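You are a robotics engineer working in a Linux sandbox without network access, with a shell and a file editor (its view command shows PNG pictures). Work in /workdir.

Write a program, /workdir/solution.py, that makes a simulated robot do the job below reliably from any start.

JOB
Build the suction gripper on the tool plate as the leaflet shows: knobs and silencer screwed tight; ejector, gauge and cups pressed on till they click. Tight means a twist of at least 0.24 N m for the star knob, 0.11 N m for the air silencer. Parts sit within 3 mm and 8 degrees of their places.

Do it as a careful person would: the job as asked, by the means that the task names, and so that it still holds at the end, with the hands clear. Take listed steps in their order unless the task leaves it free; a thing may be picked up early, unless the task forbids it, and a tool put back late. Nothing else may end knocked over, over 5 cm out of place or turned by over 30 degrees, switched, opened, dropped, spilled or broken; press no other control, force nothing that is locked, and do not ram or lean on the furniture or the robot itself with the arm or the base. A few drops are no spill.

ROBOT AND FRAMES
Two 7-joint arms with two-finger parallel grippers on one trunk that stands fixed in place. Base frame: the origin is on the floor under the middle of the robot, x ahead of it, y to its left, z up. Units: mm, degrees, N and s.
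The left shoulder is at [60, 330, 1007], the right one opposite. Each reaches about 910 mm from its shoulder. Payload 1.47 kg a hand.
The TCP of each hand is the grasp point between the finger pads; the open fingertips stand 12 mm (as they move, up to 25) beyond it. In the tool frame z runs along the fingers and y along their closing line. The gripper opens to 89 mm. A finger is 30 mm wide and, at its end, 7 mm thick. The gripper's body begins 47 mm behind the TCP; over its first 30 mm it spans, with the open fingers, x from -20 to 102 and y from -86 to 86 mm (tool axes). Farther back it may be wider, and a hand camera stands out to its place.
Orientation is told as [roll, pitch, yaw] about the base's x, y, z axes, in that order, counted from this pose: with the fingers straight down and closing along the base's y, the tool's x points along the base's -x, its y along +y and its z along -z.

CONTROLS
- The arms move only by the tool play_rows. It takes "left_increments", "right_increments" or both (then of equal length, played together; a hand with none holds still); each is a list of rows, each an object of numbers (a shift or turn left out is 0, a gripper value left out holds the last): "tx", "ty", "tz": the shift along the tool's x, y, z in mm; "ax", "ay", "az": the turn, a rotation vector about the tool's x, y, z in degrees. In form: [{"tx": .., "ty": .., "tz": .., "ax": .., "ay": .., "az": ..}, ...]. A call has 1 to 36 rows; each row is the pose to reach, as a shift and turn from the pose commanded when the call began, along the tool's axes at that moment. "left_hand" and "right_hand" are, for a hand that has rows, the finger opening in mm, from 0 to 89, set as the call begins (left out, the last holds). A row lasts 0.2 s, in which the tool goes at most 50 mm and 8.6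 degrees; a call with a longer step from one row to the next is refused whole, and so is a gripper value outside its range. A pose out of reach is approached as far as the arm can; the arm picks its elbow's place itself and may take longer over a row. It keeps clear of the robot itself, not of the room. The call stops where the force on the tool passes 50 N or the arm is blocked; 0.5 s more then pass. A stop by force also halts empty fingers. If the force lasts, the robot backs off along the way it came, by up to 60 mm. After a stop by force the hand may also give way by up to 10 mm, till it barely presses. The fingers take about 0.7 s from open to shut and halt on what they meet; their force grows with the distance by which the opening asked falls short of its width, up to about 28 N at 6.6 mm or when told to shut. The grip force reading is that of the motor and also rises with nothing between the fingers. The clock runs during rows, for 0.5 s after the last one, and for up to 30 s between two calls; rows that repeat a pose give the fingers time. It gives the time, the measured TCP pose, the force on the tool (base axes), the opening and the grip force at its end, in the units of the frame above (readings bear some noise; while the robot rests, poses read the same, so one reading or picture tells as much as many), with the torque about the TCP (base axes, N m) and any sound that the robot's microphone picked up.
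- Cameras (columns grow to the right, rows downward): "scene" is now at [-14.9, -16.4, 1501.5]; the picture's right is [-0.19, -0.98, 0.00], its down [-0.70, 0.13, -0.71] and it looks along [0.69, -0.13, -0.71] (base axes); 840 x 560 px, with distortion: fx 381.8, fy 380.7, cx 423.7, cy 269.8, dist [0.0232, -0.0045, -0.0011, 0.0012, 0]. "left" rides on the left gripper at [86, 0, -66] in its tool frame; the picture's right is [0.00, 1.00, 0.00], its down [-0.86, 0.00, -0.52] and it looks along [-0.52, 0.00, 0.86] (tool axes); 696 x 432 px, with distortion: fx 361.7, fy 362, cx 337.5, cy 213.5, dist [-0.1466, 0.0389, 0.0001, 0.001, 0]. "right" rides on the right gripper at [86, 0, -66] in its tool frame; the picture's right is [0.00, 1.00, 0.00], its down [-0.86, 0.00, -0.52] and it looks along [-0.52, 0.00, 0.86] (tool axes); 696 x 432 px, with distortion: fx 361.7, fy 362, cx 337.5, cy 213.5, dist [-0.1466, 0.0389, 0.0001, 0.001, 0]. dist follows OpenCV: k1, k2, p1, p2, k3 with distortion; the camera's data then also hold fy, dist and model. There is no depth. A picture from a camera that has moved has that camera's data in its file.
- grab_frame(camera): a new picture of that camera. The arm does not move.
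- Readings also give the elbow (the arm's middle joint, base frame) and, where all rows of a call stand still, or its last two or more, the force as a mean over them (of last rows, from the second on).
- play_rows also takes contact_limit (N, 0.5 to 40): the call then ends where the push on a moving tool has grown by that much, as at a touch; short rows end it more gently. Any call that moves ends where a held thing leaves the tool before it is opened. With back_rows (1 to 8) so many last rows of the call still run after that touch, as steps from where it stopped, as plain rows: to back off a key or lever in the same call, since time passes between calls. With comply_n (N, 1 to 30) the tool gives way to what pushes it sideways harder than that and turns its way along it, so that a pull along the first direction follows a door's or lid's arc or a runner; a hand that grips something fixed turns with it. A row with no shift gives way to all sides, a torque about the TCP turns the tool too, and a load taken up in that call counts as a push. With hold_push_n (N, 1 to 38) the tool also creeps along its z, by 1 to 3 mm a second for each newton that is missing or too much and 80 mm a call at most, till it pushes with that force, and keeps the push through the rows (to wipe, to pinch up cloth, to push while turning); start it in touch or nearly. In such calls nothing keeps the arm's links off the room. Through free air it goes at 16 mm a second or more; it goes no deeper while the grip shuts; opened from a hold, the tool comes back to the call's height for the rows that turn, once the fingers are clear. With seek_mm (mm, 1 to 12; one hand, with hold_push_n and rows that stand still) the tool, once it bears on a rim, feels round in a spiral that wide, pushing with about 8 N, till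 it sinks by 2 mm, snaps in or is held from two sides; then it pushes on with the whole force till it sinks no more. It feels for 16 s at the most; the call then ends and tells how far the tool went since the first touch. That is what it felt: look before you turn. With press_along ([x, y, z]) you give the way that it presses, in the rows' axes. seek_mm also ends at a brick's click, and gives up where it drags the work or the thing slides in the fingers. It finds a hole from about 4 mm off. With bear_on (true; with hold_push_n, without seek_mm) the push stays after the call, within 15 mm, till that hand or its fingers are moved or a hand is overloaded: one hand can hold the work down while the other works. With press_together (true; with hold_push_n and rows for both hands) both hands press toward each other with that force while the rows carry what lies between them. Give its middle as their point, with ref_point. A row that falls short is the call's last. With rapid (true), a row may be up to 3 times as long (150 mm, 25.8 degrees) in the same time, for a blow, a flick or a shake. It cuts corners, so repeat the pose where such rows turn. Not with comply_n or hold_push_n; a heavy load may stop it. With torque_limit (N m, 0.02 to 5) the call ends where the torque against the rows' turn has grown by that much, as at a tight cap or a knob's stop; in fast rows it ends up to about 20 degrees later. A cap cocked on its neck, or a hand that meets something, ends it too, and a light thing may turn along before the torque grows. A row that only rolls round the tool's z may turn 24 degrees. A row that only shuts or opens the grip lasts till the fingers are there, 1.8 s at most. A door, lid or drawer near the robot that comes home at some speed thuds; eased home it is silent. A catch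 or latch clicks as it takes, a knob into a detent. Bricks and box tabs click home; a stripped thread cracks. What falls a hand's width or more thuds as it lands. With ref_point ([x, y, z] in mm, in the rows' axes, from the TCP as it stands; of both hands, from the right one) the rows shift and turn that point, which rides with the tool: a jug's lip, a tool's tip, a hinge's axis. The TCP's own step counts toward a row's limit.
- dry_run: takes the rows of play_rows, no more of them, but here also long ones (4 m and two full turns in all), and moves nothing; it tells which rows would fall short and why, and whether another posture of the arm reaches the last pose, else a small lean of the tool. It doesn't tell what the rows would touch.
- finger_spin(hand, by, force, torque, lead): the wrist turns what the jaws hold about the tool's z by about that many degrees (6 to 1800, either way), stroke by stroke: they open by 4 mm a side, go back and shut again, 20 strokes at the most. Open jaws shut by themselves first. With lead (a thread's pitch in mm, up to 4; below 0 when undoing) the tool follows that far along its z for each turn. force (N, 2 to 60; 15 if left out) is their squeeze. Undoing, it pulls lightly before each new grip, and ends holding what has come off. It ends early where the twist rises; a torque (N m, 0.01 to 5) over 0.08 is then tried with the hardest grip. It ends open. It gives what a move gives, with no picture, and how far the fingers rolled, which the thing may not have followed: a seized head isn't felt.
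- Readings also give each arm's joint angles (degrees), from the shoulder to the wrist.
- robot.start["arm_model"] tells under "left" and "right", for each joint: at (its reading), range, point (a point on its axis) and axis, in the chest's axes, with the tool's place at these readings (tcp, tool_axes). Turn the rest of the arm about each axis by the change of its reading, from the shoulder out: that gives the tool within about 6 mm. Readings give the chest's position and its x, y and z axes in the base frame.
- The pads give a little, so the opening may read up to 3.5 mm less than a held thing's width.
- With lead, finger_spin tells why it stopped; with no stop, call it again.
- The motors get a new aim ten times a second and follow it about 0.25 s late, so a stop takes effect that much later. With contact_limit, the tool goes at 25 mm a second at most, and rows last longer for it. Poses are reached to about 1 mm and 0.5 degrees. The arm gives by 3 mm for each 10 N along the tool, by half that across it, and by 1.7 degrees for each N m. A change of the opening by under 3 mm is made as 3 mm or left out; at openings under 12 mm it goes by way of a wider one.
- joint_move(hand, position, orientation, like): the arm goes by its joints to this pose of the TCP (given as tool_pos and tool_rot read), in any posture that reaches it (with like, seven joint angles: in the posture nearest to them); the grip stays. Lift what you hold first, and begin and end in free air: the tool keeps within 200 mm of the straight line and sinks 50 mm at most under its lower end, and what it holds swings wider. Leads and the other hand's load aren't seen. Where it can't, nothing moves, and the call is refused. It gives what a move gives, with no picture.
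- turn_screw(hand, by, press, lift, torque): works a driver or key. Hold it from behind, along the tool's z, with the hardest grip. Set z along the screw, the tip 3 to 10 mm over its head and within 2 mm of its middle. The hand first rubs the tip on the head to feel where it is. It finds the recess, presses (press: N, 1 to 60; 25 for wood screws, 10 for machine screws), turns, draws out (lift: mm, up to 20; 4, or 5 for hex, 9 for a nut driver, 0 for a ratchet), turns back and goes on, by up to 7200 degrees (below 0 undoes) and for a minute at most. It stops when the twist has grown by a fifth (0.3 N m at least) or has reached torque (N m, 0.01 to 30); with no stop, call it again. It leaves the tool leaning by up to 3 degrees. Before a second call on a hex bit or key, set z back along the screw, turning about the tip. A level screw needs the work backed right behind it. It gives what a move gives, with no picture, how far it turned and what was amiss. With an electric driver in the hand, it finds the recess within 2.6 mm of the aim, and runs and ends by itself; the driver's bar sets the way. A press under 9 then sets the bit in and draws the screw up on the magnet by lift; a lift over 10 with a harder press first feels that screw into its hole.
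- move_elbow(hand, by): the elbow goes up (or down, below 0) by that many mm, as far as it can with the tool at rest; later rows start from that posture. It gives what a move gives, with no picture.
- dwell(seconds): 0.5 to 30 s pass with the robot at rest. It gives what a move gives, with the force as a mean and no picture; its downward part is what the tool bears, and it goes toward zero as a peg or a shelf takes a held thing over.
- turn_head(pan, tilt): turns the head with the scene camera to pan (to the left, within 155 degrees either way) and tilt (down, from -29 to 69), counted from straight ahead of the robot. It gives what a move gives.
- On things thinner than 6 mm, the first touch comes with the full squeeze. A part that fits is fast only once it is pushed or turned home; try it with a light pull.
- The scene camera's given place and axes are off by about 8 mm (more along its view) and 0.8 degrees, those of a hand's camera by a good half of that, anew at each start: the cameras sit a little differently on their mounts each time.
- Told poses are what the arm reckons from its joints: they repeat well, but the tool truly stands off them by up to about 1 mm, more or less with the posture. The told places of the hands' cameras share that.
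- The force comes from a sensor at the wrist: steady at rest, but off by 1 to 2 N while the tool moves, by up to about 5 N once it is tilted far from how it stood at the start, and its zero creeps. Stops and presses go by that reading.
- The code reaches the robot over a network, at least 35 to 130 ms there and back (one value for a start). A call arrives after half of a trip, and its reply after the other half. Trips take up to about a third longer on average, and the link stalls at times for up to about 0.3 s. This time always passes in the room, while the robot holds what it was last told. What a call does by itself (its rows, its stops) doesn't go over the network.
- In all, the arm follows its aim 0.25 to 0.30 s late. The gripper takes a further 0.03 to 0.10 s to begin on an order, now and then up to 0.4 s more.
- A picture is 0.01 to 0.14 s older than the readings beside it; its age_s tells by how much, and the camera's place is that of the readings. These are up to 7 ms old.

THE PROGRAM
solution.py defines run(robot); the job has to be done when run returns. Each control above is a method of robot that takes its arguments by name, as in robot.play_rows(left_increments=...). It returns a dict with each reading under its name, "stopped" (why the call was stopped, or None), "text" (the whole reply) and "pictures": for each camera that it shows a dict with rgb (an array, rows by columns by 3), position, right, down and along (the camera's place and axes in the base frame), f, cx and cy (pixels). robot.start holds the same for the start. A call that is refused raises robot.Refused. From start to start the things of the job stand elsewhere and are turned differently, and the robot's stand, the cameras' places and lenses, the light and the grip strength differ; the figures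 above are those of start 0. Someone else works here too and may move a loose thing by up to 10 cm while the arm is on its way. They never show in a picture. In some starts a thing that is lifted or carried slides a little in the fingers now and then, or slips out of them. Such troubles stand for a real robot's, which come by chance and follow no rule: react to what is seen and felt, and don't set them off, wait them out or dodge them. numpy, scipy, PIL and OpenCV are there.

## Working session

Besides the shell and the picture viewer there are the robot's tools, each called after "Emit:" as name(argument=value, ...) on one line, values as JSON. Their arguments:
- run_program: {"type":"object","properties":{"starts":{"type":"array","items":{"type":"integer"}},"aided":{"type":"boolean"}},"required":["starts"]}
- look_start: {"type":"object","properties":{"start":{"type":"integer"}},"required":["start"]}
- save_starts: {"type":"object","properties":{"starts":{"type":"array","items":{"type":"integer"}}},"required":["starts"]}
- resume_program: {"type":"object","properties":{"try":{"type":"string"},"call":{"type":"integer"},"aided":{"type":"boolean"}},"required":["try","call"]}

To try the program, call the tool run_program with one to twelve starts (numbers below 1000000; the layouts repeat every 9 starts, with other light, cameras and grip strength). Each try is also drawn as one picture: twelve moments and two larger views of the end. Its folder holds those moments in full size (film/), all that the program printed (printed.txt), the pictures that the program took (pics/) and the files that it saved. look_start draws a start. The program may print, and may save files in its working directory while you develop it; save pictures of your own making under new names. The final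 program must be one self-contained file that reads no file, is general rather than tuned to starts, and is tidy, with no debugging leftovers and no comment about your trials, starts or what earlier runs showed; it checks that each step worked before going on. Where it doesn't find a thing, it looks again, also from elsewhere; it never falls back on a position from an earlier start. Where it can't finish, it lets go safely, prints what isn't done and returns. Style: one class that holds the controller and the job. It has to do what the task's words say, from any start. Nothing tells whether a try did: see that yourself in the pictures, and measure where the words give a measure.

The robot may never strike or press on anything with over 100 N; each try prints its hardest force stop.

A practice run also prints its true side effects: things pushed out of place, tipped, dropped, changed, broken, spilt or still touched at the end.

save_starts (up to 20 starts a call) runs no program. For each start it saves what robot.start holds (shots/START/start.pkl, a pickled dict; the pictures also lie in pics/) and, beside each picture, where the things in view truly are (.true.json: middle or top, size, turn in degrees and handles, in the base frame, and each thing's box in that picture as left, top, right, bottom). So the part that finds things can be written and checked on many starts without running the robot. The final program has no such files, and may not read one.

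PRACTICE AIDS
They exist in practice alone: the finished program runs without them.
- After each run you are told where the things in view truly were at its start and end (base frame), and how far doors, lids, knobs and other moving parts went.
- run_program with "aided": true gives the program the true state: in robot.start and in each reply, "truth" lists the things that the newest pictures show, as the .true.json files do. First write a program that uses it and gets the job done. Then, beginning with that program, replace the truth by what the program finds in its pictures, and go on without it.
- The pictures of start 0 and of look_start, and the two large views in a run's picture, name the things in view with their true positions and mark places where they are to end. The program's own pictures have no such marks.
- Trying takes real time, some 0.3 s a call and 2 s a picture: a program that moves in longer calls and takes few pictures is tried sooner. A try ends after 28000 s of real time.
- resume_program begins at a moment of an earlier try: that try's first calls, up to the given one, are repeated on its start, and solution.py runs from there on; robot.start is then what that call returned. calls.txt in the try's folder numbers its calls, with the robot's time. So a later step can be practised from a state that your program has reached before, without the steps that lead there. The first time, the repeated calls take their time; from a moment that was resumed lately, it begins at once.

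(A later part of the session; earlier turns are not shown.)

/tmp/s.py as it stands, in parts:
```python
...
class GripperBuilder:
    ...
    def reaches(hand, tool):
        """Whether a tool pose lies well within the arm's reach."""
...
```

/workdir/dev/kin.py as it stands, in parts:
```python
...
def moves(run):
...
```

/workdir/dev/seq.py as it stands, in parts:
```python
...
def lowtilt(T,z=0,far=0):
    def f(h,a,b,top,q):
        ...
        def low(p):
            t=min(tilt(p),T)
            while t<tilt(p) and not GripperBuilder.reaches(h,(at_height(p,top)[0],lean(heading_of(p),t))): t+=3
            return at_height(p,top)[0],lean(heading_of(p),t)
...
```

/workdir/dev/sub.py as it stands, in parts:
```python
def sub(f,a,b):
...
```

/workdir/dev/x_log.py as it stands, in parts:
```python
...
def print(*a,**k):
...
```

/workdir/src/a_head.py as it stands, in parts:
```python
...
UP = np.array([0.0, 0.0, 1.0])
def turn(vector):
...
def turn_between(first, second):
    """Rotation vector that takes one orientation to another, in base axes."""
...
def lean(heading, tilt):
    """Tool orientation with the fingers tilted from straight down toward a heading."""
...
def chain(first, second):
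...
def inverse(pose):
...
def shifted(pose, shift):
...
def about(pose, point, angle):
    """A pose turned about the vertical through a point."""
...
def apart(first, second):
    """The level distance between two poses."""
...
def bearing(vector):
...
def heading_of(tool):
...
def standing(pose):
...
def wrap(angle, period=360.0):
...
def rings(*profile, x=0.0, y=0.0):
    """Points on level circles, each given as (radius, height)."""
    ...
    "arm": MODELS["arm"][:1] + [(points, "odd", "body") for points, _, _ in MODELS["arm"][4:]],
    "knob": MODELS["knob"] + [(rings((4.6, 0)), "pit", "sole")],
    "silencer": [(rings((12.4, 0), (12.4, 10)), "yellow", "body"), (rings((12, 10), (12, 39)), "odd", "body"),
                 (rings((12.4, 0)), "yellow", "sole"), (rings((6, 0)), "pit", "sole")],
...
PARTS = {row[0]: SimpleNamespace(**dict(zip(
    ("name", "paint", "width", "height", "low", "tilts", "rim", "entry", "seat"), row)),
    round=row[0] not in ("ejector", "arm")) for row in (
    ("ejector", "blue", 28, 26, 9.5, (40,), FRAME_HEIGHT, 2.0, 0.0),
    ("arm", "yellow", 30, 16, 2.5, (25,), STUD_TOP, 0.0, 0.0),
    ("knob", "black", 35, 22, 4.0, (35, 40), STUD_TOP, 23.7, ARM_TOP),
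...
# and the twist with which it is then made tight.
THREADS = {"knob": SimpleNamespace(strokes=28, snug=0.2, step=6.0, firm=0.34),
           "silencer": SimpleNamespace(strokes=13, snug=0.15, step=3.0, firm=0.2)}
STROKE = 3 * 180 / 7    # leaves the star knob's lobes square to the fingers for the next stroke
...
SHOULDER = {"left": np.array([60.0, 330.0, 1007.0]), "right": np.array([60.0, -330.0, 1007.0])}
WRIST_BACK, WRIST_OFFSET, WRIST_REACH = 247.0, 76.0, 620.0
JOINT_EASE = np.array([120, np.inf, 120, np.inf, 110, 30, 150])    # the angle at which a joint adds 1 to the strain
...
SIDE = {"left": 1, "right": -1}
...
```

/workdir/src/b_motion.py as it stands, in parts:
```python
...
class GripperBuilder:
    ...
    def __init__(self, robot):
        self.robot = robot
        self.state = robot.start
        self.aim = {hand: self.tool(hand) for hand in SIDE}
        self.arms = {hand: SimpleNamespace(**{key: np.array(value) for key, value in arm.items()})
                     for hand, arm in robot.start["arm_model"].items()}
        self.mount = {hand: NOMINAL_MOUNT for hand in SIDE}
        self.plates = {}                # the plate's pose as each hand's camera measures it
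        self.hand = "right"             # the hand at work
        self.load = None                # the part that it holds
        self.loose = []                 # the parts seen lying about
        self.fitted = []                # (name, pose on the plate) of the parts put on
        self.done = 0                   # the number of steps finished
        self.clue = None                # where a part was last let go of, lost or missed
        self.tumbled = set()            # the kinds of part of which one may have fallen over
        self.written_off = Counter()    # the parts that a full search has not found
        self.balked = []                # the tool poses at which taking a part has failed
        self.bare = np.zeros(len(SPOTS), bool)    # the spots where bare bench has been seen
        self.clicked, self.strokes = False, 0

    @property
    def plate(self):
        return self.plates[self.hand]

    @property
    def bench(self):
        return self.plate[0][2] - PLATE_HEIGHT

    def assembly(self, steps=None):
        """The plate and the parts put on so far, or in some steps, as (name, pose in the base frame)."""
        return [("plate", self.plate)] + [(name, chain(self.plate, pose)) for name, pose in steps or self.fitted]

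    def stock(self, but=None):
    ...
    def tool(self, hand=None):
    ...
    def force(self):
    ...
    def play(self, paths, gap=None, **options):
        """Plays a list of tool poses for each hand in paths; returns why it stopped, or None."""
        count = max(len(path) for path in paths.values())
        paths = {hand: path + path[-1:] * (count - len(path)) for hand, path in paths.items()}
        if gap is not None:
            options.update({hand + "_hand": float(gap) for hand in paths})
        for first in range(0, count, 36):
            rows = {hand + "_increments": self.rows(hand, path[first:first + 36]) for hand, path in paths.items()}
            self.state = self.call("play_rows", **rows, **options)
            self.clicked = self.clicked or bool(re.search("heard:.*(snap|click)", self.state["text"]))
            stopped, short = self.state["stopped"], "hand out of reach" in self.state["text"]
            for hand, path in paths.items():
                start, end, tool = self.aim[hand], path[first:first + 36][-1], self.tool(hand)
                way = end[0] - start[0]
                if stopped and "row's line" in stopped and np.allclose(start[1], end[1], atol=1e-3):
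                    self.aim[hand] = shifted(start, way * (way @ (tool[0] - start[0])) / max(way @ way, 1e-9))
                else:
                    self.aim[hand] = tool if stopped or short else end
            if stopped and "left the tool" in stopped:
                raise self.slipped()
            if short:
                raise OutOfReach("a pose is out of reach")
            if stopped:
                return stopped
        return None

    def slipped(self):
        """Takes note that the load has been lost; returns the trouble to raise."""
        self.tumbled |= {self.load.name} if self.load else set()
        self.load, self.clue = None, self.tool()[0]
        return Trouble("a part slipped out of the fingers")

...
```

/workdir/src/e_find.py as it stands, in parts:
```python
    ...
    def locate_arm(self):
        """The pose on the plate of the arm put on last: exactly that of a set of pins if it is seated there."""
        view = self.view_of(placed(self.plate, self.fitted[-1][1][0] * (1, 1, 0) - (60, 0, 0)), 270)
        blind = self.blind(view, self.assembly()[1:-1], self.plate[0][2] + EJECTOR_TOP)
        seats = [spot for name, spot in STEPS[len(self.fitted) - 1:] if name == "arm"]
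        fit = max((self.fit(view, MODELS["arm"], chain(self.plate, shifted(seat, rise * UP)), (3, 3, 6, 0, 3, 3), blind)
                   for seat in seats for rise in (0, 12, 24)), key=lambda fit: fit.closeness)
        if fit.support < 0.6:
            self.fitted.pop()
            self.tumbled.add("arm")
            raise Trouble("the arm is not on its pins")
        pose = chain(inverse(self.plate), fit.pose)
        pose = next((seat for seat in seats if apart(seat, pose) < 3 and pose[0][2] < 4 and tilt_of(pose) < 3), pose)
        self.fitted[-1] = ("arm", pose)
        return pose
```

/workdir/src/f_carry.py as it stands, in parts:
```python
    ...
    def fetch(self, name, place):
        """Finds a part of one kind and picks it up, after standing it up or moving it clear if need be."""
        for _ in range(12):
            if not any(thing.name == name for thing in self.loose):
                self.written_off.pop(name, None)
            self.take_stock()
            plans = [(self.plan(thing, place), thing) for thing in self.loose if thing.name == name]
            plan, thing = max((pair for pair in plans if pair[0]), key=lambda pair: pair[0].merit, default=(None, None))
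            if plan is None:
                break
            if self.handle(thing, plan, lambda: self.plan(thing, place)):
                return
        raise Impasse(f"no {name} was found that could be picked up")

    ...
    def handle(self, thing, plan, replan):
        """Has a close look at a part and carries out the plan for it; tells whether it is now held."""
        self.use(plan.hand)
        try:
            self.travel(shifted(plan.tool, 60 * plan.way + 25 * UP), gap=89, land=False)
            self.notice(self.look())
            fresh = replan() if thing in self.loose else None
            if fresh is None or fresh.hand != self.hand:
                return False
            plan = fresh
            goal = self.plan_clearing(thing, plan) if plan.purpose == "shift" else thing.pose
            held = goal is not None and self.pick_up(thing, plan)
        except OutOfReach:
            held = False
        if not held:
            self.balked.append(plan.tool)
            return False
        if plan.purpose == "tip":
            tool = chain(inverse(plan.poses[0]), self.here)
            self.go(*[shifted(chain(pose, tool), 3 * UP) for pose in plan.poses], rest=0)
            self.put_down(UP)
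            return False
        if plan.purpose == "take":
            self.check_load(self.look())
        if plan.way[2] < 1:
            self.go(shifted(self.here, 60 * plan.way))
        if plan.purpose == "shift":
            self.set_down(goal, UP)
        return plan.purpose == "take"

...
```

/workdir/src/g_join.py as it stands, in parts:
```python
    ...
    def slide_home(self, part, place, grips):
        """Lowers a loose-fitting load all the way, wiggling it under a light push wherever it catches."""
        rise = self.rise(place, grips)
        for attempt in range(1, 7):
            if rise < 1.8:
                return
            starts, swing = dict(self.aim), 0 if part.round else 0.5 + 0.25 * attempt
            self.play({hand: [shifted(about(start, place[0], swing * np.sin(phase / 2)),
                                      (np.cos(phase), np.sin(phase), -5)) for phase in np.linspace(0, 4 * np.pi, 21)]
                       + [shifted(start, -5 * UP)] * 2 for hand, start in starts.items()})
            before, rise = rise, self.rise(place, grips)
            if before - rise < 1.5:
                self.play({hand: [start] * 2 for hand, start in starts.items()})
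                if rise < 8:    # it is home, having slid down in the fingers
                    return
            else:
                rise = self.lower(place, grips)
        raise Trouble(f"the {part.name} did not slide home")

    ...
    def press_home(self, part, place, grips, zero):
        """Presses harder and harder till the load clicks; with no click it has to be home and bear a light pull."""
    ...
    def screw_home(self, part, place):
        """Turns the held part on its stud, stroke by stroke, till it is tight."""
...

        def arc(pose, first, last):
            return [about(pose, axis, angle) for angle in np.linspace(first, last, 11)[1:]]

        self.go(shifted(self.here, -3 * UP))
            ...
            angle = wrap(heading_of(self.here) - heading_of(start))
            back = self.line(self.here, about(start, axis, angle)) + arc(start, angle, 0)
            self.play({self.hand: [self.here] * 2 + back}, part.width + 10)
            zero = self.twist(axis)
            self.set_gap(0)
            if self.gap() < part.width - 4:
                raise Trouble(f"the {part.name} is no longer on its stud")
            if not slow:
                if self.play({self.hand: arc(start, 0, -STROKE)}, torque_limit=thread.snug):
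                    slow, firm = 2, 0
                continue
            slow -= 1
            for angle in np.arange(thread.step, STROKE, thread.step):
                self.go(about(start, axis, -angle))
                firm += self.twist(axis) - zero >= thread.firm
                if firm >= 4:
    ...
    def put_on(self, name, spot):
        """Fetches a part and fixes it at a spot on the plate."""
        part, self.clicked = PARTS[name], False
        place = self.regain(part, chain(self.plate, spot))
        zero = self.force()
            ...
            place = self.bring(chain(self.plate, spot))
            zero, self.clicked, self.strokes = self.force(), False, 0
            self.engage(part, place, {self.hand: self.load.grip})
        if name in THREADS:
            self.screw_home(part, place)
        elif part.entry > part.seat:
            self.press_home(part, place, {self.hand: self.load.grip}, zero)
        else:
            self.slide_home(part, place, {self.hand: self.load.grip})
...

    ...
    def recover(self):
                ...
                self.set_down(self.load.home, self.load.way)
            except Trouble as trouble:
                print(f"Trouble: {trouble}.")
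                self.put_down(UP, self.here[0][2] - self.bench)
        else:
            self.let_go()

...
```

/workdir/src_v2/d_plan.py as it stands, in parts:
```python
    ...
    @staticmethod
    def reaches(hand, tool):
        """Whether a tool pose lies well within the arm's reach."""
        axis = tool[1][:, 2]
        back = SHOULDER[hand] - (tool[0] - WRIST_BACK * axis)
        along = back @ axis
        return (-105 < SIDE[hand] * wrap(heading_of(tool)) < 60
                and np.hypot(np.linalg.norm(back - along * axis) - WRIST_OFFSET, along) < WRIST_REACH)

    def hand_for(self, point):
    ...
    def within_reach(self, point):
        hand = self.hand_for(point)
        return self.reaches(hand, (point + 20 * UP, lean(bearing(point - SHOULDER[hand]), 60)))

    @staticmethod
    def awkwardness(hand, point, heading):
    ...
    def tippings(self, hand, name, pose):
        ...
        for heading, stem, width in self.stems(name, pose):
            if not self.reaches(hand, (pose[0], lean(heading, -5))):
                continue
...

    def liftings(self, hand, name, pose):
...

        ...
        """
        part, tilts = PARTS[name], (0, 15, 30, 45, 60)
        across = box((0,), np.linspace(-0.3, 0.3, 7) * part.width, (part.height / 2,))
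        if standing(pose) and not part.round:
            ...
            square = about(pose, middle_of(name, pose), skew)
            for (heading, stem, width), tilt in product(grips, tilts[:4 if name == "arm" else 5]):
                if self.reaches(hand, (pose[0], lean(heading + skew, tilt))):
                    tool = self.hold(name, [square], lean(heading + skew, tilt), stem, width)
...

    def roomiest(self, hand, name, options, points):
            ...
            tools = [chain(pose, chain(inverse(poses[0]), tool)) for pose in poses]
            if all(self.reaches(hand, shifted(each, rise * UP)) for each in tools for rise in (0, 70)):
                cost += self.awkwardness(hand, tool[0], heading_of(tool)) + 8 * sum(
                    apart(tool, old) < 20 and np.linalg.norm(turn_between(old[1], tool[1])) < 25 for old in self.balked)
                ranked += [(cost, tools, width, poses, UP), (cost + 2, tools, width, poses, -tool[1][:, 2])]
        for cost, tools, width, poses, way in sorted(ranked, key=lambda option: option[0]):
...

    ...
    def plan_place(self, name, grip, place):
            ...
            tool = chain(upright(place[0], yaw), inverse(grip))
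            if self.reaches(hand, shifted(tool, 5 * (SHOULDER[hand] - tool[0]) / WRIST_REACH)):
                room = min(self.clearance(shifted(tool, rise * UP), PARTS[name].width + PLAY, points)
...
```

View /workdir/pics/m.png

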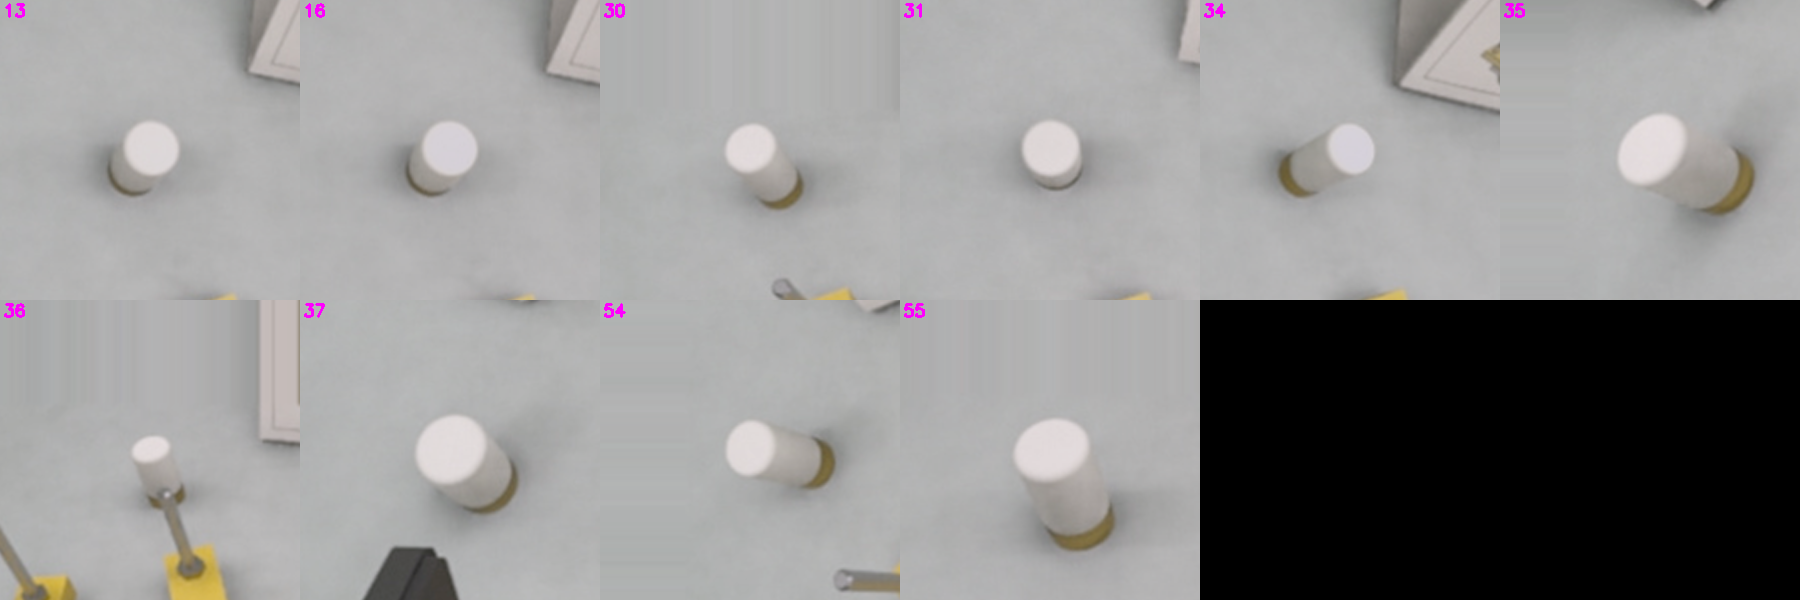

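```bash
cd /workdir; python3 - <<'E'
import json,glob
for s in range(9):
    fs=glob.glob(f'shots/{s}/**/*scene*.true.json',recursive=True)
    T=json.load(open(fs[0])); T=T if isinstance(T,list) else T.get('things',T)
    print(s,[(t['name'],t.get('centre') or t.get('top'),t.get('size')) for t in T if not any(k in t['name'] for k in('bush','spring','cup','knob','arm'))])
E
cat > dev/t38.py <<'E'
from off import *
G=GripperBuilder
for z in (760,780):
  for t in (35,45,55,60,70,80):
    r=[r for r in range(600,1000,2) if G.reaches('left',(np.array([60+r,330,z*1.]),lean(0,t)))]
    print(z,t,max(r))
E
cd dev; python3 t38.py; grep -h "pick silencer\|pick gauge\|pick ejector" ../runs/028*/log.txt | cut -c12-100
```

```text
0 []
1 []
2 []
3 []
4 []
5 []
6 []
7 []
8 []
760 35 816
760 45 834
760 55 842
760 60 842
760 70 832
760 80 836
780 35 820
780 45 838
780 55 848
780 60 848
780 70 840
780 80 840
  pick ejector (670.5 367.1 740.5 y-100 t0) left hd -100 tilt 40 room 16.2  #16
  pick silencer (737.9 329.3 740.5 y0 t0) left hd 0 tilt 35 room 30.6  #41
  pick gauge (748.8 413.0 740.5 y-156 t0) left hd 10 tilt 35 room 405.9  #45
  pick ejector (701.0 329.3 740.6 y-69 t0) left hd -69 tilt 40 room 17.4  #16
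  pick ejector (703.6 393.3 740.2 y-74 t0) left hd -74 tilt 40 room 21.8  #16
  pick silencer (763.3 338.8 740.2 y0 t0) left hd 0 tilt 35 room 40.4  #61
  pick gauge (860.4 345.4 740.2 y-130 t0) left hd 0 tilt 35 room 185.9  #65
  pick ejector (672.8 333.1 740.0 y-55 t0) left hd -55 tilt 40 room 25.1  #16
  pick silencer (869.9 244.7 740.0 y0 t0) left hd -10 tilt 35 room 63.6  #60
  pick silencer (779.8 139.0 740.0 y0 t0) left hd -70 tilt 35 room 10.8  #64
  pick gauge (756.0 398.4 740.0 y-172 t0) left hd 0 tilt 35 room 405.9  #68
  pick ejector (661.9 365.4 739.2 y-85 t0) left hd -85 tilt 40 room 10.0  #19
  pick silencer (895.2 312.0 739.2 y0 t0) left hd 0 tilt 45 room 65.8  #47
  pick gauge (726.5 395.7 739.2 y-156 t0) left hd 10 tilt 35 room 405.9  #51
  pick ejector (687.7 340.5 740.4 y-77 t0) left hd -77 tilt 40 room 29.1  #38
  pick silencer (893.3 187.0 740.4 y0 t0) left hd -10 tilt 45 room 47.3  #80
  pick gauge (826.9 396.6 740.4 y-120 t0) left hd 0 tilt 35 room 405.9  #84
  pick ejector (674.1 354.3 739.7 y-70 t0) left hd -70 tilt 40 room 29.3  #16
  pick silencer (819.4 296.3 739.7 y0 t0) left hd 0 tilt 35 room 18.4  #44
  pick gauge (885.3 260.1 739.7 y-110 t0) left hd 0 tilt 45 room 101.8  #48
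```

View /workdir/start0/pics/000_scene.png

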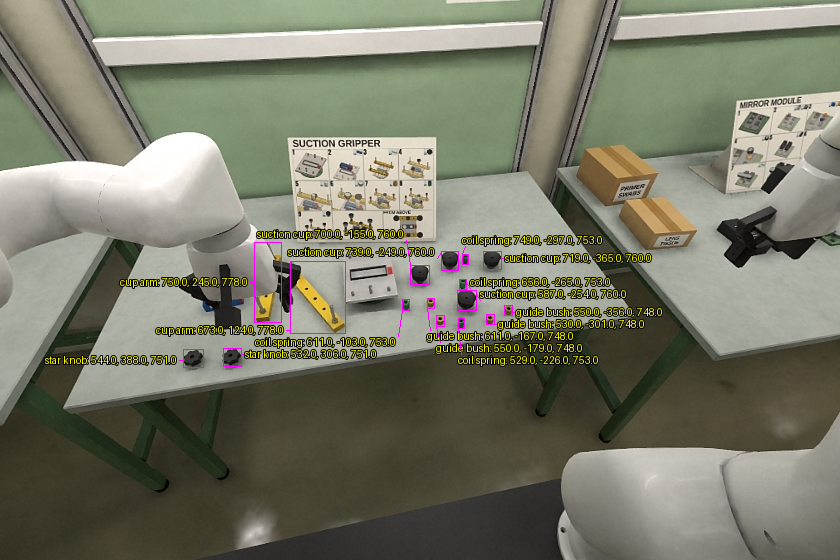

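```bash
cd /workdir; python3 - <<'E'
import sys; sys.path.insert(0,'dev')
from sub import sub
sub('a_head.py','(rings((4.6, 0)), "pit", "sole")],\n    "silencer"','(rings((5.2, 0)), "pit", "sole")],\n    "silencer"')
sub('a_head.py','WRIST_BACK, WRIST_OFFSET, WRIST_REACH = 247.0, 76.0, 620.0','WRIST_BACK, WRIST_OFFSET = 247.0, 76.0\nEASY_REACH, FULL_REACH = 620.0, 640.0    # from the shoulder to the wrist')
sub('d_plan.py','''    def reaches(hand, tool):
        """Whether a tool pose lies well within the arm's reach."""
        axis = tool[1][:, 2]
        back = SHOULDER[hand] - (tool[0] - WRIST_BACK * axis)
        along = back @ axis
        return (-105 < SIDE[hand] * wrap(heading_of(tool)) < 60
                and np.hypot(np.linalg.norm(back - along * axis) - WRIST_OFFSET, along) < WRIST_REACH)
''','''    def stretch(hand, tool):
        """How far the wrist is from the shoulder at a tool pose."""
        axis = tool[1][:, 2]
        back = SHOULDER[hand] - (tool[0] - WRIST_BACK * axis)
        along = back @ axis
        return np.hypot(np.linalg.norm(back - along * axis) - WRIST_OFFSET, along)

    def reaches(self, hand, tool, limit=EASY_REACH):
        return -105 < SIDE[hand] * wrap(heading_of(tool)) < 60 and self.stretch(hand, tool) < limit
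''')
sub('d_plan.py','''        hand = self.hand_for(point)
        return self.reaches(hand, (point + 20 * UP, lean(bearing(point - SHOULDER[hand]), 60)))
''','''        return np.linalg.norm((point - SHOULDER[self.hand_for(point)])[:2]) < 885
''')
sub('d_plan.py','if not self.reaches(hand, (pose[0], lean(heading, -5))):','if not self.reaches(hand, (pose[0], lean(heading, -5)), FULL_REACH):')
sub('d_plan.py','''            for (heading, stem, width), tilt in product(grips, tilts[:4 if name == "arm" else 5]):
                if self.reaches(hand, (pose[0], lean(heading + skew, tilt))):''','''            for (heading, stem, width), tilt in product(grips, tilts):
                if self.reaches(hand, (pose[0], lean(heading + skew, tilt)), FULL_REACH + 10):''')
sub('d_plan.py','''        part, tilts = PARTS[name], (0, 15, 30, 45, 60)
''','''        part, tilts = PARTS[name], (0, 15, 30) if name == "arm" and standing(pose) else (0, 15, 30, 45, 60)
''')
sub('d_plan.py','''            if all(self.reaches(hand, shifted(each, rise * UP)) for each in tools for rise in (0, 70)):
                cost += self.awkwardness(hand, tool[0], heading_of(tool)) + 8 * sum(
                    apart(tool, old) < 20 and np.linalg.norm(turn_between(old[1], tool[1])) < 25 for old in self.balked)
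''','''            if all(self.reaches(hand, shifted(each, rise * UP), FULL_REACH) for each in tools for rise in (0, 70)):
                cost += self.awkwardness(hand, tool[0], heading_of(tool))
                cost += max(max(self.stretch(hand, each) for each in tools) - EASY_REACH, 0) / 2
                cost += 10 * sum(apart(tool, old) < 20 and np.linalg.norm(turn_between(old[1], tool[1])) < 18
                                 for old in self.balked)
''')
sub('d_plan.py','''            if self.reaches(hand, shifted(tool, 5 * (SHOULDER[hand] - tool[0]) / WRIST_REACH)):''','''            if self.reaches(hand, tool, EASY_REACH + 6):''')
sub('f_carry.py','''            plan, thing = max((pair for pair in plans if pair[0]), key=lambda pair: pair[0].merit, default=(None, None))
            if plan is None:
                break
''','''            urgency = 0.06 if name == "arm" else 0.0    # an arm near the plate is hard to get at once the other is on
            plan, thing = max((pair for pair in plans if pair[0]), default=(None, None),
                              key=lambda pair: pair[0].merit - urgency * apart(pair[1].pose, self.plate))
            if plan is None:
                break
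''')
sub('f_carry.py','''            self.balked.append(plan.tool)
''','''            self.balked.append(plan.tool)
            self.tumbled.add(thing.name)
''')
sub('g_join.py','''            except Trouble as trouble:
                print(f"Trouble: {trouble}.")
        raise Impasse''','''            except Trouble as trouble:
                print(f"Trouble: {trouble}.")
                self.tumbled.add(name)
        raise Impasse''')
sub('b_motion.py','''        self.tumbled |= {self.load.name} if self.load else set()
''','''        self.tumbled |= {self.load.name} if self.load else set()
''')
sub('e_find.py','''            self.tumbled.add("arm")
''','')
# wiggle
sub('g_join.py','''            starts, swing = dict(self.aim), 0 if part.round else 0.5 + 0.25 * attempt
            self.play({hand: [shifted(about(start, place[0], swing * np.sin(phase / 2)),
                                      (np.cos(phase), np.sin(phase), -5)) for phase in np.linspace(0, 4 * np.pi, 21)]
                       + [shifted(start, -5 * UP)] * 2 for hand, start in starts.items()})
''','''            starts, moves = dict(self.aim), []
            for phase in np.linspace(0, 6 * np.pi, 31):
                radius, rock = 0.5 + phase * (0.04 + 0.01 * attempt), 0.4 * (attempt - 1)
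                swing = 0 if part.round else 0.5 + 0.25 * attempt
                rotation = turn([rock * np.sin(2 * phase / 3), rock * np.sin(phase / 3), swing * np.sin(phase / 3)])
                shift = radius * np.cos(phase), radius * np.sin(phase), -5
                moves.append((place[0] - rotation @ place[0] + shift, rotation))
            self.play({hand: [chain(move, start) for move in moves] + [shifted(start, -5 * UP)] * 2
                       for hand, start in starts.items()})
''')
# sounds
sub('b_motion.py','''            self.clicked = self.clicked or bool(re.search("heard:.*(snap|click)", self.state["text"]))
''','''            for heard in re.findall("heard:.*", self.state["text"]):
                self.sounds += re.findall("snap|click|pop", heard)
''')
sub('b_motion.py','''        self.clicked, self.strokes = False, 0
''','''        self.sounds = []                # what has been heard of push fits since a part was brought
        self.strokes = 0                # the strokes with which that part has been screwed
''')
sub('b_motion.py','''    def assembly(self''','''    @property
    def clicked(self):
        return bool(self.sounds) and self.sounds[-1] != "pop"

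    def assembly(self''')
sub('g_join.py','''        part, self.clicked = PARTS[name], False
''','''        part, self.sounds = PARTS[name], []
''')
sub('g_join.py','zero, self.clicked, self.strokes = self.force(), False, 0','zero, self.sounds, self.strokes = self.force(), [], 0')
sub('g_join.py','''            self.screw_home(part, place)
''','''            self.screw_home(part, place)
            if self.sounds and not self.clicked:    # the twist has sprung the ejector from its frame
                self.press_home(part, place, {self.hand: chain(inverse(self.tool()), place)}, zero)
''')
sub('g_join.py','''        def arc(pose, first, last):
            return [about(pose, axis, angle) for angle in np.linspace(first, last, 11)[1:]]
''','''        def arc(pose, first, last, rows=10):
            return [about(pose, axis, angle) for angle in np.linspace(first, last, rows + 1)[1:]]
''')
sub('g_join.py','''                if self.play({self.hand: arc(start, 0, -STROKE)}, torque_limit=thread.snug):''','''                rows = 30 if self.strokes >= thread.strokes - 1 else 10
                if self.play({self.hand: arc(start, 0, -STROKE, rows)}, torque_limit=thread.snug):''')
sub('a_head.py','SimpleNamespace(strokes=28','SimpleNamespace(strokes=27')
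E
sed -i 's/G.reaches(/GB.reaches(/; s/GripperBuilder.reaches(/GB.reaches(/' dev/seq.py dev/t28.py dev/t32.py; echo 'GB=GripperBuilder(FakeRobot())' >> dev/off.py; sh dev/mk.sh full; grep -n "WRIST_REACH" src/*
```

```text
unused globals ['PIN_TOP', '_', 'lobe', 'skeleton']
long 155 for piece in ((rings((r, EJECTOR_TOP), (r, top), x
long 180 (rings((9.9, 0)), "yellow", "sole"), (rings((4.6, 
long 302 for wide, thick, front, back in ((15, 7, 0, 18), (
long 515 turns = [[], [(heading_of(pose), 10)]] + [[(outwar
long 541 for first, last in sorted(product(self.detours(sel
long 650 return np.linalg.norm(flat) < 1.3 and np.all(np.ab
long 1000 return float(min(np.max([low[0] - x, x - high[0], 
long 1031 free = np.all([placed(pose, corners)[..., 2].min(a
```

Emit:
run_program(starts=[9,10,11,12,13,14,15,16,17], aided=true)

```text
start 9: the program ran to its end; ended at 1498 s after 964 calls; force stops 0; side effects: none; picture: runs/029_start9/film.png
truly, at the start (base frame, mm): cup arm middle [673.0, 124.0, 778.0], turned 30.0 degrees; guide bush middle [611.0, -167.0, 748.0], turned 86.0 degrees; coil spring middle [611.0, -103.0, 753.0], turned 106.0 degrees; guide bush middle [550.0, -178.0, 748.0], turned 103.0 degrees; coil spring middle [530.0, -226.0, 753.0], turned 95.0 degrees; cup arm middle [750.0, 246.0, 778.0], turned -3.0 degrees; guide bush middle [530.0, -300.0, 748.0], turned 67.0 degrees; coil spring middle [656.0, -265.0, 753.0], turned 64.0 degrees; guide bush middle [550.0, -356.0, 748.0], turned 119.0 degrees; coil spring middle [749.0, -297.0, 753.0], turned 80.0 degrees; star knob middle [532.0, 306.0, 751.0], turned 61.0 degrees; suction cup middle [739.0, -249.0, 760.0], turned 88.0 degrees; suction cup middle [587.0, -254.0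, 760.0], turned 85.0 degrees; star knob middle [544.0, 389.0, 751.0], turned 120.0 degrees; suction cup middle [700.0, -155.0, 760.0], turned 114.0 degrees; suction cup middle [719.0, -365.0, 760.0], turned 117.0 degrees
truly, at the end (base frame, mm): cup arm middle [780.0, -19.0, 823.0], turned -90.0 degrees; guide bush middle [640.0, -117.0, 814.0], turned 56.0 degrees; coil spring middle [781.0, 78.0, 835.0], turned 100.0 degrees; guide bush middle [640.0, 78.0, 814.0], turned 149.0 degrees; coil spring middle [780.0, -116.0, 835.0], turned 105.0 degrees; cup arm middle [640.0, -20.0, 823.0], turned -90.0 degrees; guide bush middle [780.0, -116.0, 814.0], turned 92.0 degrees; coil spring middle [641.0, 78.0, 835.0], turned 84.0 degrees; guide bush middle [781.0, 78.0, 814.0], turned 148.0 degrees; coil spring middle [639.0, -116.0, 835.0], turned 9.0 degrees; star knob middle [640.0, -20.0, 812.0], turned 26.0 degrees; suction cup middle [641.0, 77.0, 868.0], turned 119.0 degrees; suction cup middle [781.0, 78.0, 868.0], turned 105.0 degrees; star knob middle [780.0, -20.0, 812.0], turned 79.0 degrees; suction cup middle [639.0, -117.0, 868.0], turned 64.0 degrees; suction cup middle [779.0, -116.0, 868.0], turned 138.0 degrees
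Trouble: a part slipped out of the fingers.
The suction gripper is built.

start 10: the program ran to its end; ended at 1629 s after 959 calls; force stops 0; side effects: none; picture: runs/029_start10/film.png
truly, at the start (base frame, mm): cup arm middle [674.0, 128.0, 778.0], turned -29.0 degrees; guide bush middle [638.0, -148.0, 748.0], turned 60.0 degrees; coil spring middle [638.0, -204.0, 753.0], turned 57.0 degrees; guide bush middle [525.0, -154.0, 748.0], turned 55.0 degrees; coil spring middle [629.0, -289.0, 753.0], turned 124.0 degrees; cup arm middle [791.0, 247.0, 778.0], turned -3.0 degrees; guide bush middle [555.0, -216.0, 748.0], turned 66.0 degrees; coil spring middle [582.0, -286.0, 753.0], turned 59.0 degrees; guide bush middle [673.0, -405.0, 748.0], turned 111.0 degrees; coil spring middle [649.0, -334.0, 753.0], turned 53.0 degrees; star knob middle [578.0, 243.0, 751.0], turned 89.0 degrees; suction cup middle [717.0, -162.0, 760.0], turned 63.0 degrees; suction cup middle [735.0, -250.0, 760.0], turned 101.0 degrees; star knob middle [568.0, 319.0, 751.0], turned 109.0 degrees; suction cup middle [800.0, -220.0, 760.0], turned 90.0 degrees; suction cup middle [734.0, -355.0, 760.0], turned 100.0 degrees
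truly, at the end (base frame, mm): cup arm middle [780.0, -19.0, 823.0], turned -90.0 degrees; guide bush middle [640.0, -117.0, 814.0], turned 0.0 degrees; coil spring middle [781.0, 78.0, 835.0], turned 77.0 degrees; guide bush middle [781.0, 77.0, 814.0], turned 71.0 degrees; coil spring middle [780.0, -116.0, 835.0], turned 134.0 degrees; cup arm middle [640.0, -20.0, 823.0], turned -90.0 degrees; guide bush middle [639.0, 77.0, 814.0], turned 90.0 degrees; coil spring middle [641.0, -117.0, 835.0], turned 69.0 degrees; guide bush middle [780.0, -116.0, 814.0], turned 131.0 degrees; coil spring middle [640.0, 77.0, 835.0], turned 83.0 degrees; star knob middle [640.0, -20.0, 812.0], turned -132.0 degrees; suction cup middle [640.0, -117.0, 868.0], turned 23.0 degrees; suction cup middle [639.0, 77.0, 868.0], turned 132.0 degrees; star knob middle [780.0, -20.0, 812.0], turned 78.0 degrees; suction cup middle [780.0, 78.0, 868.0], turned 109.0 degrees; suction cup middle [779.0, -116.0, 868.0], turned 120.0 degrees
Trouble: a part slipped out of the fingers.
The suction gripper is built.

start 11: the program ran to its end; ended at 1527 s after 891 calls; force stops 1, the hardest at 50 N; side effects: none; picture: runs/029_start11/film.png
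truly, at the start (base frame, mm): cup arm middle [671.0, 156.0, 778.0], turned 14.0 degrees; guide bush middle [527.0, -222.0, 748.0], turned 58.0 degrees; coil spring middle [693.0, -228.0, 753.0], turned 82.0 degrees; guide bush middle [694.0, -169.0, 748.0], turned 74.0 degrees; coil spring middle [623.0, -261.0, 753.0], turned 111.0 degrees; cup arm middle [666.0, 237.0, 778.0], turned 2.0 degrees; guide bush middle [571.0, -281.0, 748.0], turned 111.0 degrees; coil spring middle [522.0, -304.0, 753.0], turned 69.0 degrees; guide bush middle [578.0, -388.0, 748.0], turned 58.0 degrees; coil spring middle [753.0, -376.0, 753.0], turned 102.0 degrees; star knob middle [626.0, 320.0, 751.0], turned 74.0 degrees; suction cup middle [591.0, -127.0, 760.0], turned 127.0 degrees; suction cup middle [730.0, -290.0, 760.0], turned 100.0 degrees; star knob middle [542.0, 355.0, 751.0], turned 79.0 degrees; suction cup middle [780.0, -210.0, 760.0], turned 112.0 degrees; suction cup middle [824.0, -325.0, 760.0], turned 72.0 degrees
truly, at the end (base frame, mm): cup arm middle [780.0, -20.0, 823.0], turned -90.0 degrees; guide bush middle [780.0, 78.0, 814.0], turned 78.0 degrees; coil spring middle [780.0, 78.0, 835.0], turned 102.0 degrees; guide bush middle [641.0, -117.0, 814.0], turned 34.0 degrees; coil spring middle [781.0, -116.0, 835.0], turned 121.0 degrees; cup arm middle [640.0, -20.0, 823.0], turned -90.0 degrees; guide bush middle [639.0, 78.0, 814.0], turned 141.0 degrees; coil spring middle [639.0, 78.0, 835.0], turned 89.0 degrees; guide bush middle [780.0, -116.0, 814.0], turned 89.0 degrees; coil spring middle [640.0, -116.0, 835.0], turned 123.0 degrees; star knob middle [640.0, -20.0, 812.0], turned 47.0 degrees; suction cup middle [640.0, 77.0, 868.0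], turned 157.0 degrees; suction cup middle [780.0, -117.0, 868.0], turned 120.0 degrees; star knob middle [780.0, -20.0, 812.0], turned 51.0 degrees; suction cup middle [641.0, -117.0, 868.0], turned 73.0 degrees; suction cup middle [780.0, 77.0, 868.0], turned 104.0 degrees
Trouble: a pose is out of reach.
Trouble: a move was stopped in row 5 (left hand): the force on the tool passed its limit at 50 N (the readings are from after the stop).
The suction gripper is built.

start 12: the program ran to its end; ended at 1589 s after 980 calls; force stops 0; side effects: none; picture: runs/029_start12/film.png
truly, at the start (base frame, mm): cup arm middle [702.0, 125.0, 778.0], turned 12.0 degrees; guide bush middle [535.0, -188.0, 748.0], turned 98.0 degrees; coil spring middle [676.0, -184.0, 753.0], turned 75.0 degrees; guide bush middle [588.0, -189.0, 748.0], turned 64.0 degrees; coil spring middle [532.0, -236.0, 753.0], turned 113.0 degrees; cup arm middle [736.0, 249.0, 778.0], turned 9.0 degrees; guide bush middle [513.0, -282.0, 748.0], turned 71.0 degrees; coil spring middle [564.0, -301.0, 753.0], turned 117.0 degrees; guide bush middle [678.0, -453.0, 748.0], turned 68.0 degrees; coil spring middle [519.0, -382.0, 753.0], turned 54.0 degrees; star knob middle [544.0, 235.0, 751.0], turned 56.0 degrees; suction cup middle [735.0, -236.0, 760.0], turned 92.0 degrees; suction cup middle [704.0, -334.0, 760.0], turned 87.0 degrees; star knob middle [564.0, 421.0, 751.0], turned 114.0 degrees; suction cup middle [738.0, -155.0, 760.0], turned 64.0 degrees; suction cup middle [787.0, -345.0, 760.0], turned 97.0 degrees
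truly, at the end (base frame, mm): cup arm middle [780.0, -20.0, 823.0], turned -90.0 degrees; guide bush middle [640.0, -117.0, 814.0], turned 108.0 degrees; coil spring middle [640.0, -117.0, 835.0], turned 55.0 degrees; guide bush middle [640.0, 77.0, 814.0], turned 94.0 degrees; coil spring middle [780.0, 77.0, 835.0], turned 133.0 degrees; cup arm middle [640.0, -20.0, 823.0], turned -90.0 degrees; guide bush middle [781.0, -117.0, 814.0], turned 61.0 degrees; coil spring middle [781.0, -116.0, 835.0], turned 137.0 degrees; guide bush middle [781.0, 77.0, 814.0], turned 107.0 degrees; coil spring middle [640.0, 77.0, 835.0], turned 85.0 degrees; star knob middle [640.0, -20.0, 812.0], turned 50.0 degrees; suction cup middle [640.0, 77.0, 868.0], turned 122.0 degrees; suction cup middle [780.0, 77.0, 868.0], turned 117.0 degrees; star knob middle [780.0, -20.0, 812.0], turned 77.0 degrees; suction cup middle [641.0, -117.0, 868.0], turned 54.0 degrees; suction cup middle [780.0, -117.0, 868.0], turned 118.0 degrees
The suction gripper is built.

start 13: the program ran to its end; ended at 1480 s after 922 calls; force stops 0; side effects: none; picture: runs/029_start13/film.png
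truly, at the start (base frame, mm): cup arm middle [732.0, 144.0, 778.0], turned -4.0 degrees; guide bush middle [625.0, -95.0, 748.0], turned 120.0 degrees; coil spring middle [621.0, -211.0, 753.0], turned 121.0 degrees; guide bush middle [593.0, -146.0, 748.0], turned 100.0 degrees; coil spring middle [555.0, -143.0, 753.0], turned 67.0 degrees; cup arm middle [828.0, 246.0, 778.0], turned 5.0 degrees; guide bush middle [512.0, -328.0, 748.0], turned 95.0 degrees; coil spring middle [648.0, -318.0, 753.0], turned 74.0 degrees; guide bush middle [597.0, -285.0, 748.0], turned 106.0 degrees; coil spring middle [599.0, -352.0, 753.0], turned 65.0 degrees; star knob middle [594.0, 269.0, 751.0], turned 121.0 degrees; suction cup middle [698.0, -154.0, 760.0], turned 94.0 degrees; suction cup middle [697.0, -255.0, 760.0], turned 80.0 degrees; star knob middle [521.0, 332.0, 751.0], turned 87.0 degrees; suction cup middle [786.0, -200.0, 760.0], turned 91.0 degrees; suction cup middle [740.0, -358.0, 760.0], turned 77.0 degrees
truly, at the end (base frame, mm): cup arm middle [780.0, -19.0, 823.0], turned -90.0 degrees; guide bush middle [779.0, -116.0, 814.0], turned 90.0 degrees; coil spring middle [639.0, 78.0, 835.0], turned 141.0 degrees; guide bush middle [640.0, 77.0, 814.0], turned 124.0 degrees; coil spring middle [781.0, 78.0, 835.0], turned 76.0 degrees; cup arm middle [640.0, -20.0, 823.0], turned -90.0 degrees; guide bush middle [781.0, 78.0, 814.0], turned 125.0 degrees; coil spring middle [780.0, -116.0, 835.0], turned 95.0 degrees; guide bush middle [640.0, -117.0, 814.0], turned 125.0 degrees; coil spring middle [641.0, -117.0, 835.0], turned 84.0 degrees; star knob middle [780.0, -20.0, 812.0], turned 103.0 degrees; suction cup middle [640.0, -117.0,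 868.0], turned 44.0 degrees; suction cup middle [779.0, -116.0, 868.0], turned 89.0 degrees; star knob middle [640.0, -20.0, 812.0], turned 46.0 degrees; suction cup middle [640.0, 77.0, 868.0], turned 72.0 degrees; suction cup middle [780.0, 78.0, 868.0], turned 107.0 degrees
The suction gripper is built.

start 14: the program ran to its end; ended at 1538 s after 885 calls; force stops 0; side effects: none; picture: runs/029_start14/film.png
truly, at the start (base frame, mm): cup arm middle [674.0, 141.0, 778.0], turned 17.0 degrees; guide bush middle [585.0, -191.0, 748.0], turned 103.0 degrees; coil spring middle [563.0, -114.0, 753.0], turned 82.0 degrees; guide bush middle [573.0, -273.0, 748.0], turned 56.0 degrees; coil spring middle [743.0, -263.0, 753.0], turned 54.0 degrees; cup arm middle [681.0, 245.0, 778.0], turned -4.0 degrees; guide bush middle [530.0, -284.0, 748.0], turned 58.0 degrees; coil spring middle [629.0, -267.0, 753.0], turned 100.0 degrees; guide bush middle [571.0, -378.0, 748.0], turned 96.0 degrees; coil spring middle [631.0, -429.0, 753.0], turned 93.0 degrees; star knob middle [544.0, 335.0, 751.0], turned 95.0 degrees; suction cup middle [712.0, -161.0, 760.0], turned 108.0 degrees; suction cup middle [690.0, -347.0, 760.0], turned 93.0 degrees; star knob middle [576.0, 396.0, 751.0], turned 74.0 degrees; suction cup middle [817.0, -121.0, 760.0], turned 107.0 degrees; suction cup middle [765.0, -359.0, 760.0], turned 61.0 degrees
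truly, at the end (base frame, mm): cup arm middle [780.0, -19.0, 823.0], turned -90.0 degrees; guide bush middle [641.0, -117.0, 814.0], turned 113.0 degrees; coil spring middle [781.0, 78.0, 835.0], turned 92.0 degrees; guide bush middle [781.0, 78.0, 814.0], turned 77.0 degrees; coil spring middle [640.0, 77.0, 835.0], turned 74.0 degrees; cup arm middle [640.0, -20.0, 823.0], turned -90.0 degrees; guide bush middle [780.0, -117.0, 814.0], turned 67.0 degrees; coil spring middle [779.0, -116.0, 835.0], turned 109.0 degrees; guide bush middle [640.0, 77.0, 814.0], turned 146.0 degrees; coil spring middle [641.0, -117.0, 835.0], turned 133.0 degrees; star knob middle [780.0, -20.0, 812.0], turned 84.0 degrees; suction cup middle [640.0, -117.0, 868.0], turned 69.0 degrees; suction cup middle [781.0, 78.0, 868.0], turned 123.0 degrees; star knob middle [640.0, -20.0, 812.0], turned 50.0 degrees; suction cup middle [779.0, -116.0, 868.0], turned 96.0 degrees; suction cup middle [640.0, 77.0, 868.0], turned 100.0 degrees
The suction gripper is built.

start 15: the program ran to its end; ended at 1504 s after 905 calls; force stops 0; side effects: none; picture: runs/029_start15/film.png
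truly, at the start (base frame, mm): cup arm middle [638.0, 132.0, 778.0], turned -10.0 degrees; guide bush middle [599.0, -76.0, 748.0], turned 63.0 degrees; coil spring middle [531.0, -65.0, 753.0], turned 50.0 degrees; guide bush middle [653.0, -142.0, 748.0], turned 79.0 degrees; coil spring middle [549.0, -166.0, 753.0], turned 88.0 degrees; cup arm middle [731.0, 219.0, 778.0], turned 1.0 degrees; guide bush middle [584.0, -204.0, 748.0], turned 116.0 degrees; coil spring middle [702.0, -203.0, 753.0], turned 84.0 degrees; guide bush middle [539.0, -372.0, 748.0], turned 72.0 degrees; coil spring middle [555.0, -278.0, 753.0], turned 118.0 degrees; star knob middle [533.0, 296.0, 751.0], turned 118.0 degrees; suction cup middle [715.0, -147.0, 760.0], turned 103.0 degrees; suction cup middle [701.0, -258.0, 760.0], turned 90.0 degrees; star knob middle [716.0, 285.0, 751.0], turned 77.0 degrees; suction cup middle [804.0, -239.0, 760.0], turned 107.0 degrees; suction cup middle [743.0, -343.0, 760.0], turned 70.0 degrees
truly, at the end (base frame, mm): cup arm middle [780.0, -19.0, 823.0], turned -90.0 degrees; guide bush middle [640.0, 77.0, 814.0], turned 104.0 degrees; coil spring middle [781.0, 78.0, 835.0], turned 50.0 degrees; guide bush middle [640.0, -117.0, 814.0], turned 0.0 degrees; coil spring middle [780.0, -116.0, 835.0], turned 79.0 degrees; cup arm middle [640.0, -20.0, 823.0], turned -90.0 degrees; guide bush middle [780.0, -116.0, 814.0], turned 95.0 degrees; coil spring middle [641.0, -117.0, 835.0], turned 114.0 degrees; guide bush middle [781.0, 78.0, 814.0], turned 111.0 degrees; coil spring middle [640.0, 78.0, 835.0], turned 137.0 degrees; star knob middle [640.0, -20.0, 812.0], turned 104.0 degrees; suction cup middle [780.0, 78.0, 868.0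], turned 127.0 degrees; suction cup middle [639.0, 77.0, 868.0], turned 120.0 degrees; star knob middle [780.0, -20.0, 812.0], turned 51.0 degrees; suction cup middle [780.0, -116.0, 868.0], turned 118.0 degrees; suction cup middle [641.0, -117.0, 868.0], turned 91.0 degrees
The suction gripper is built.

start 16: the program ran to its end; ended at 1513 s after 857 calls; force stops 0; side effects: none; picture: runs/029_start16/film.png
truly, at the start (base frame, mm): cup arm middle [719.0, 122.0, 778.0], turned 18.0 degrees; guide bush middle [638.0, -168.0, 748.0], turned 74.0 degrees; coil spring middle [725.0, -136.0, 753.0], turned 92.0 degrees; guide bush middle [570.0, -157.0, 748.0], turned 74.0 degrees; coil spring middle [602.0, -255.0, 753.0], turned 76.0 degrees; cup arm middle [696.0, 241.0, 778.0], turned 2.0 degrees; guide bush middle [525.0, -281.0, 748.0], turned 100.0 degrees; coil spring middle [575.0, -205.0, 753.0], turned 118.0 degrees; guide bush middle [561.0, -352.0, 748.0], turned 80.0 degrees; coil spring middle [568.0, -310.0, 753.0], turned 59.0 degrees; star knob middle [598.0, 329.0, 751.0], turned 74.0 degrees; suction cup middle [705.0, -203.0, 760.0], turned 91.0 degrees; suction cup middle [687.0, -273.0, 760.0], turned 80.0 degrees; star knob middle [584.0, 390.0, 751.0], turned 106.0 degrees; suction cup middle [773.0, -221.0, 760.0], turned 92.0 degrees; suction cup middle [701.0, -368.0, 760.0], turned 116.0 degrees
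truly, at the end (base frame, mm): cup arm middle [780.0, -20.0, 823.0], turned -90.0 degrees; guide bush middle [641.0, -117.0, 814.0], turned 55.0 degrees; coil spring middle [641.0, -117.0, 835.0], turned 52.0 degrees; guide bush middle [781.0, 77.0, 814.0], turned 83.0 degrees; coil spring middle [780.0, 77.0, 835.0], turned 96.0 degrees; cup arm middle [640.0, -20.0, 823.0], turned -90.0 degrees; guide bush middle [780.0, -117.0, 814.0], turned 100.0 degrees; coil spring middle [641.0, 77.0, 835.0], turned 137.0 degrees; guide bush middle [640.0, 77.0, 814.0], turned 110.0 degrees; coil spring middle [780.0, -116.0, 835.0], turned 69.0 degrees; star knob middle [640.0, -20.0, 812.0], turned 46.0 degrees; suction cup middle [640.0, -117.0, 868.0], turned 91.0 degrees; suction cup middle [640.0, 77.0, 868.0], turned 119.0 degrees; star knob middle [780.0, -20.0, 812.0], turned 79.0 degrees; suction cup middle [780.0, 77.0, 868.0], turned 111.0 degrees; suction cup middle [780.0, -117.0, 868.0], turned 136.0 degrees
The suction gripper is built.

start 17: the program ran to its end; ended at 1451 s after 872 calls; force stops 0; side effects: none; picture: runs/029_start17/film.png
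truly, at the start (base frame, mm): cup arm middle [686.0, 136.0, 778.0], turned 16.0 degrees; guide bush middle [543.0, -136.0, 748.0], turned 80.0 degrees; coil spring middle [643.0, -145.0, 753.0], turned 80.0 degrees; guide bush middle [558.0, -273.0, 748.0], turned 108.0 degrees; coil spring middle [522.0, -223.0, 753.0], turned 57.0 degrees; cup arm middle [701.0, 242.0, 778.0], turned 2.0 degrees; guide bush middle [520.0, -269.0, 748.0], turned 82.0 degrees; coil spring middle [647.0, -327.0, 753.0], turned 86.0 degrees; guide bush middle [686.0, -364.0, 748.0], turned 101.0 degrees; coil spring middle [564.0, -337.0, 753.0], turned 75.0 degrees; star knob middle [525.0, 258.0, 751.0], turned 69.0 degrees; suction cup middle [744.0, -144.0, 760.0], turned 82.0 degrees; suction cup middle [584.0, -196.0, 760.0], turned 78.0 degrees; star knob middle [580.0, 396.0, 751.0], turned 84.0 degrees; suction cup middle [690.0, -252.0, 760.0], turned 108.0 degrees; suction cup middle [785.0, -309.0, 760.0], turned 56.0 degrees
truly, at the end (base frame, mm): cup arm middle [780.0, -20.0, 823.0], turned -90.0 degrees; guide bush middle [780.0, 77.0, 814.0], turned 89.0 degrees; coil spring middle [641.0, -117.0, 835.0], turned 21.0 degrees; guide bush middle [780.0, -117.0, 814.0], turned 118.0 degrees; coil spring middle [640.0, 77.0, 835.0], turned 77.0 degrees; cup arm middle [640.0, -20.0, 823.0], turned -90.0 degrees; guide bush middle [640.0, 77.0, 814.0], turned 113.0 degrees; coil spring middle [781.0, 78.0, 835.0], turned 115.0 degrees; guide bush middle [641.0, -117.0, 814.0], turned 141.0 degrees; coil spring middle [780.0, -117.0, 835.0], turned 85.0 degrees; star knob middle [640.0, -20.0, 812.0], turned 46.0 degrees; suction cup middle [639.0, 77.0, 868.0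], turned 100.0 degrees; suction cup middle [641.0, -117.0, 868.0], turned 88.0 degrees; star knob middle [780.0, -20.0, 812.0], turned 52.0 degrees; suction cup middle [779.0, -117.0, 868.0], turned 118.0 degrees; suction cup middle [780.0, 77.0, 868.0], turned 86.0 degrees
The suction gripper is built.
```

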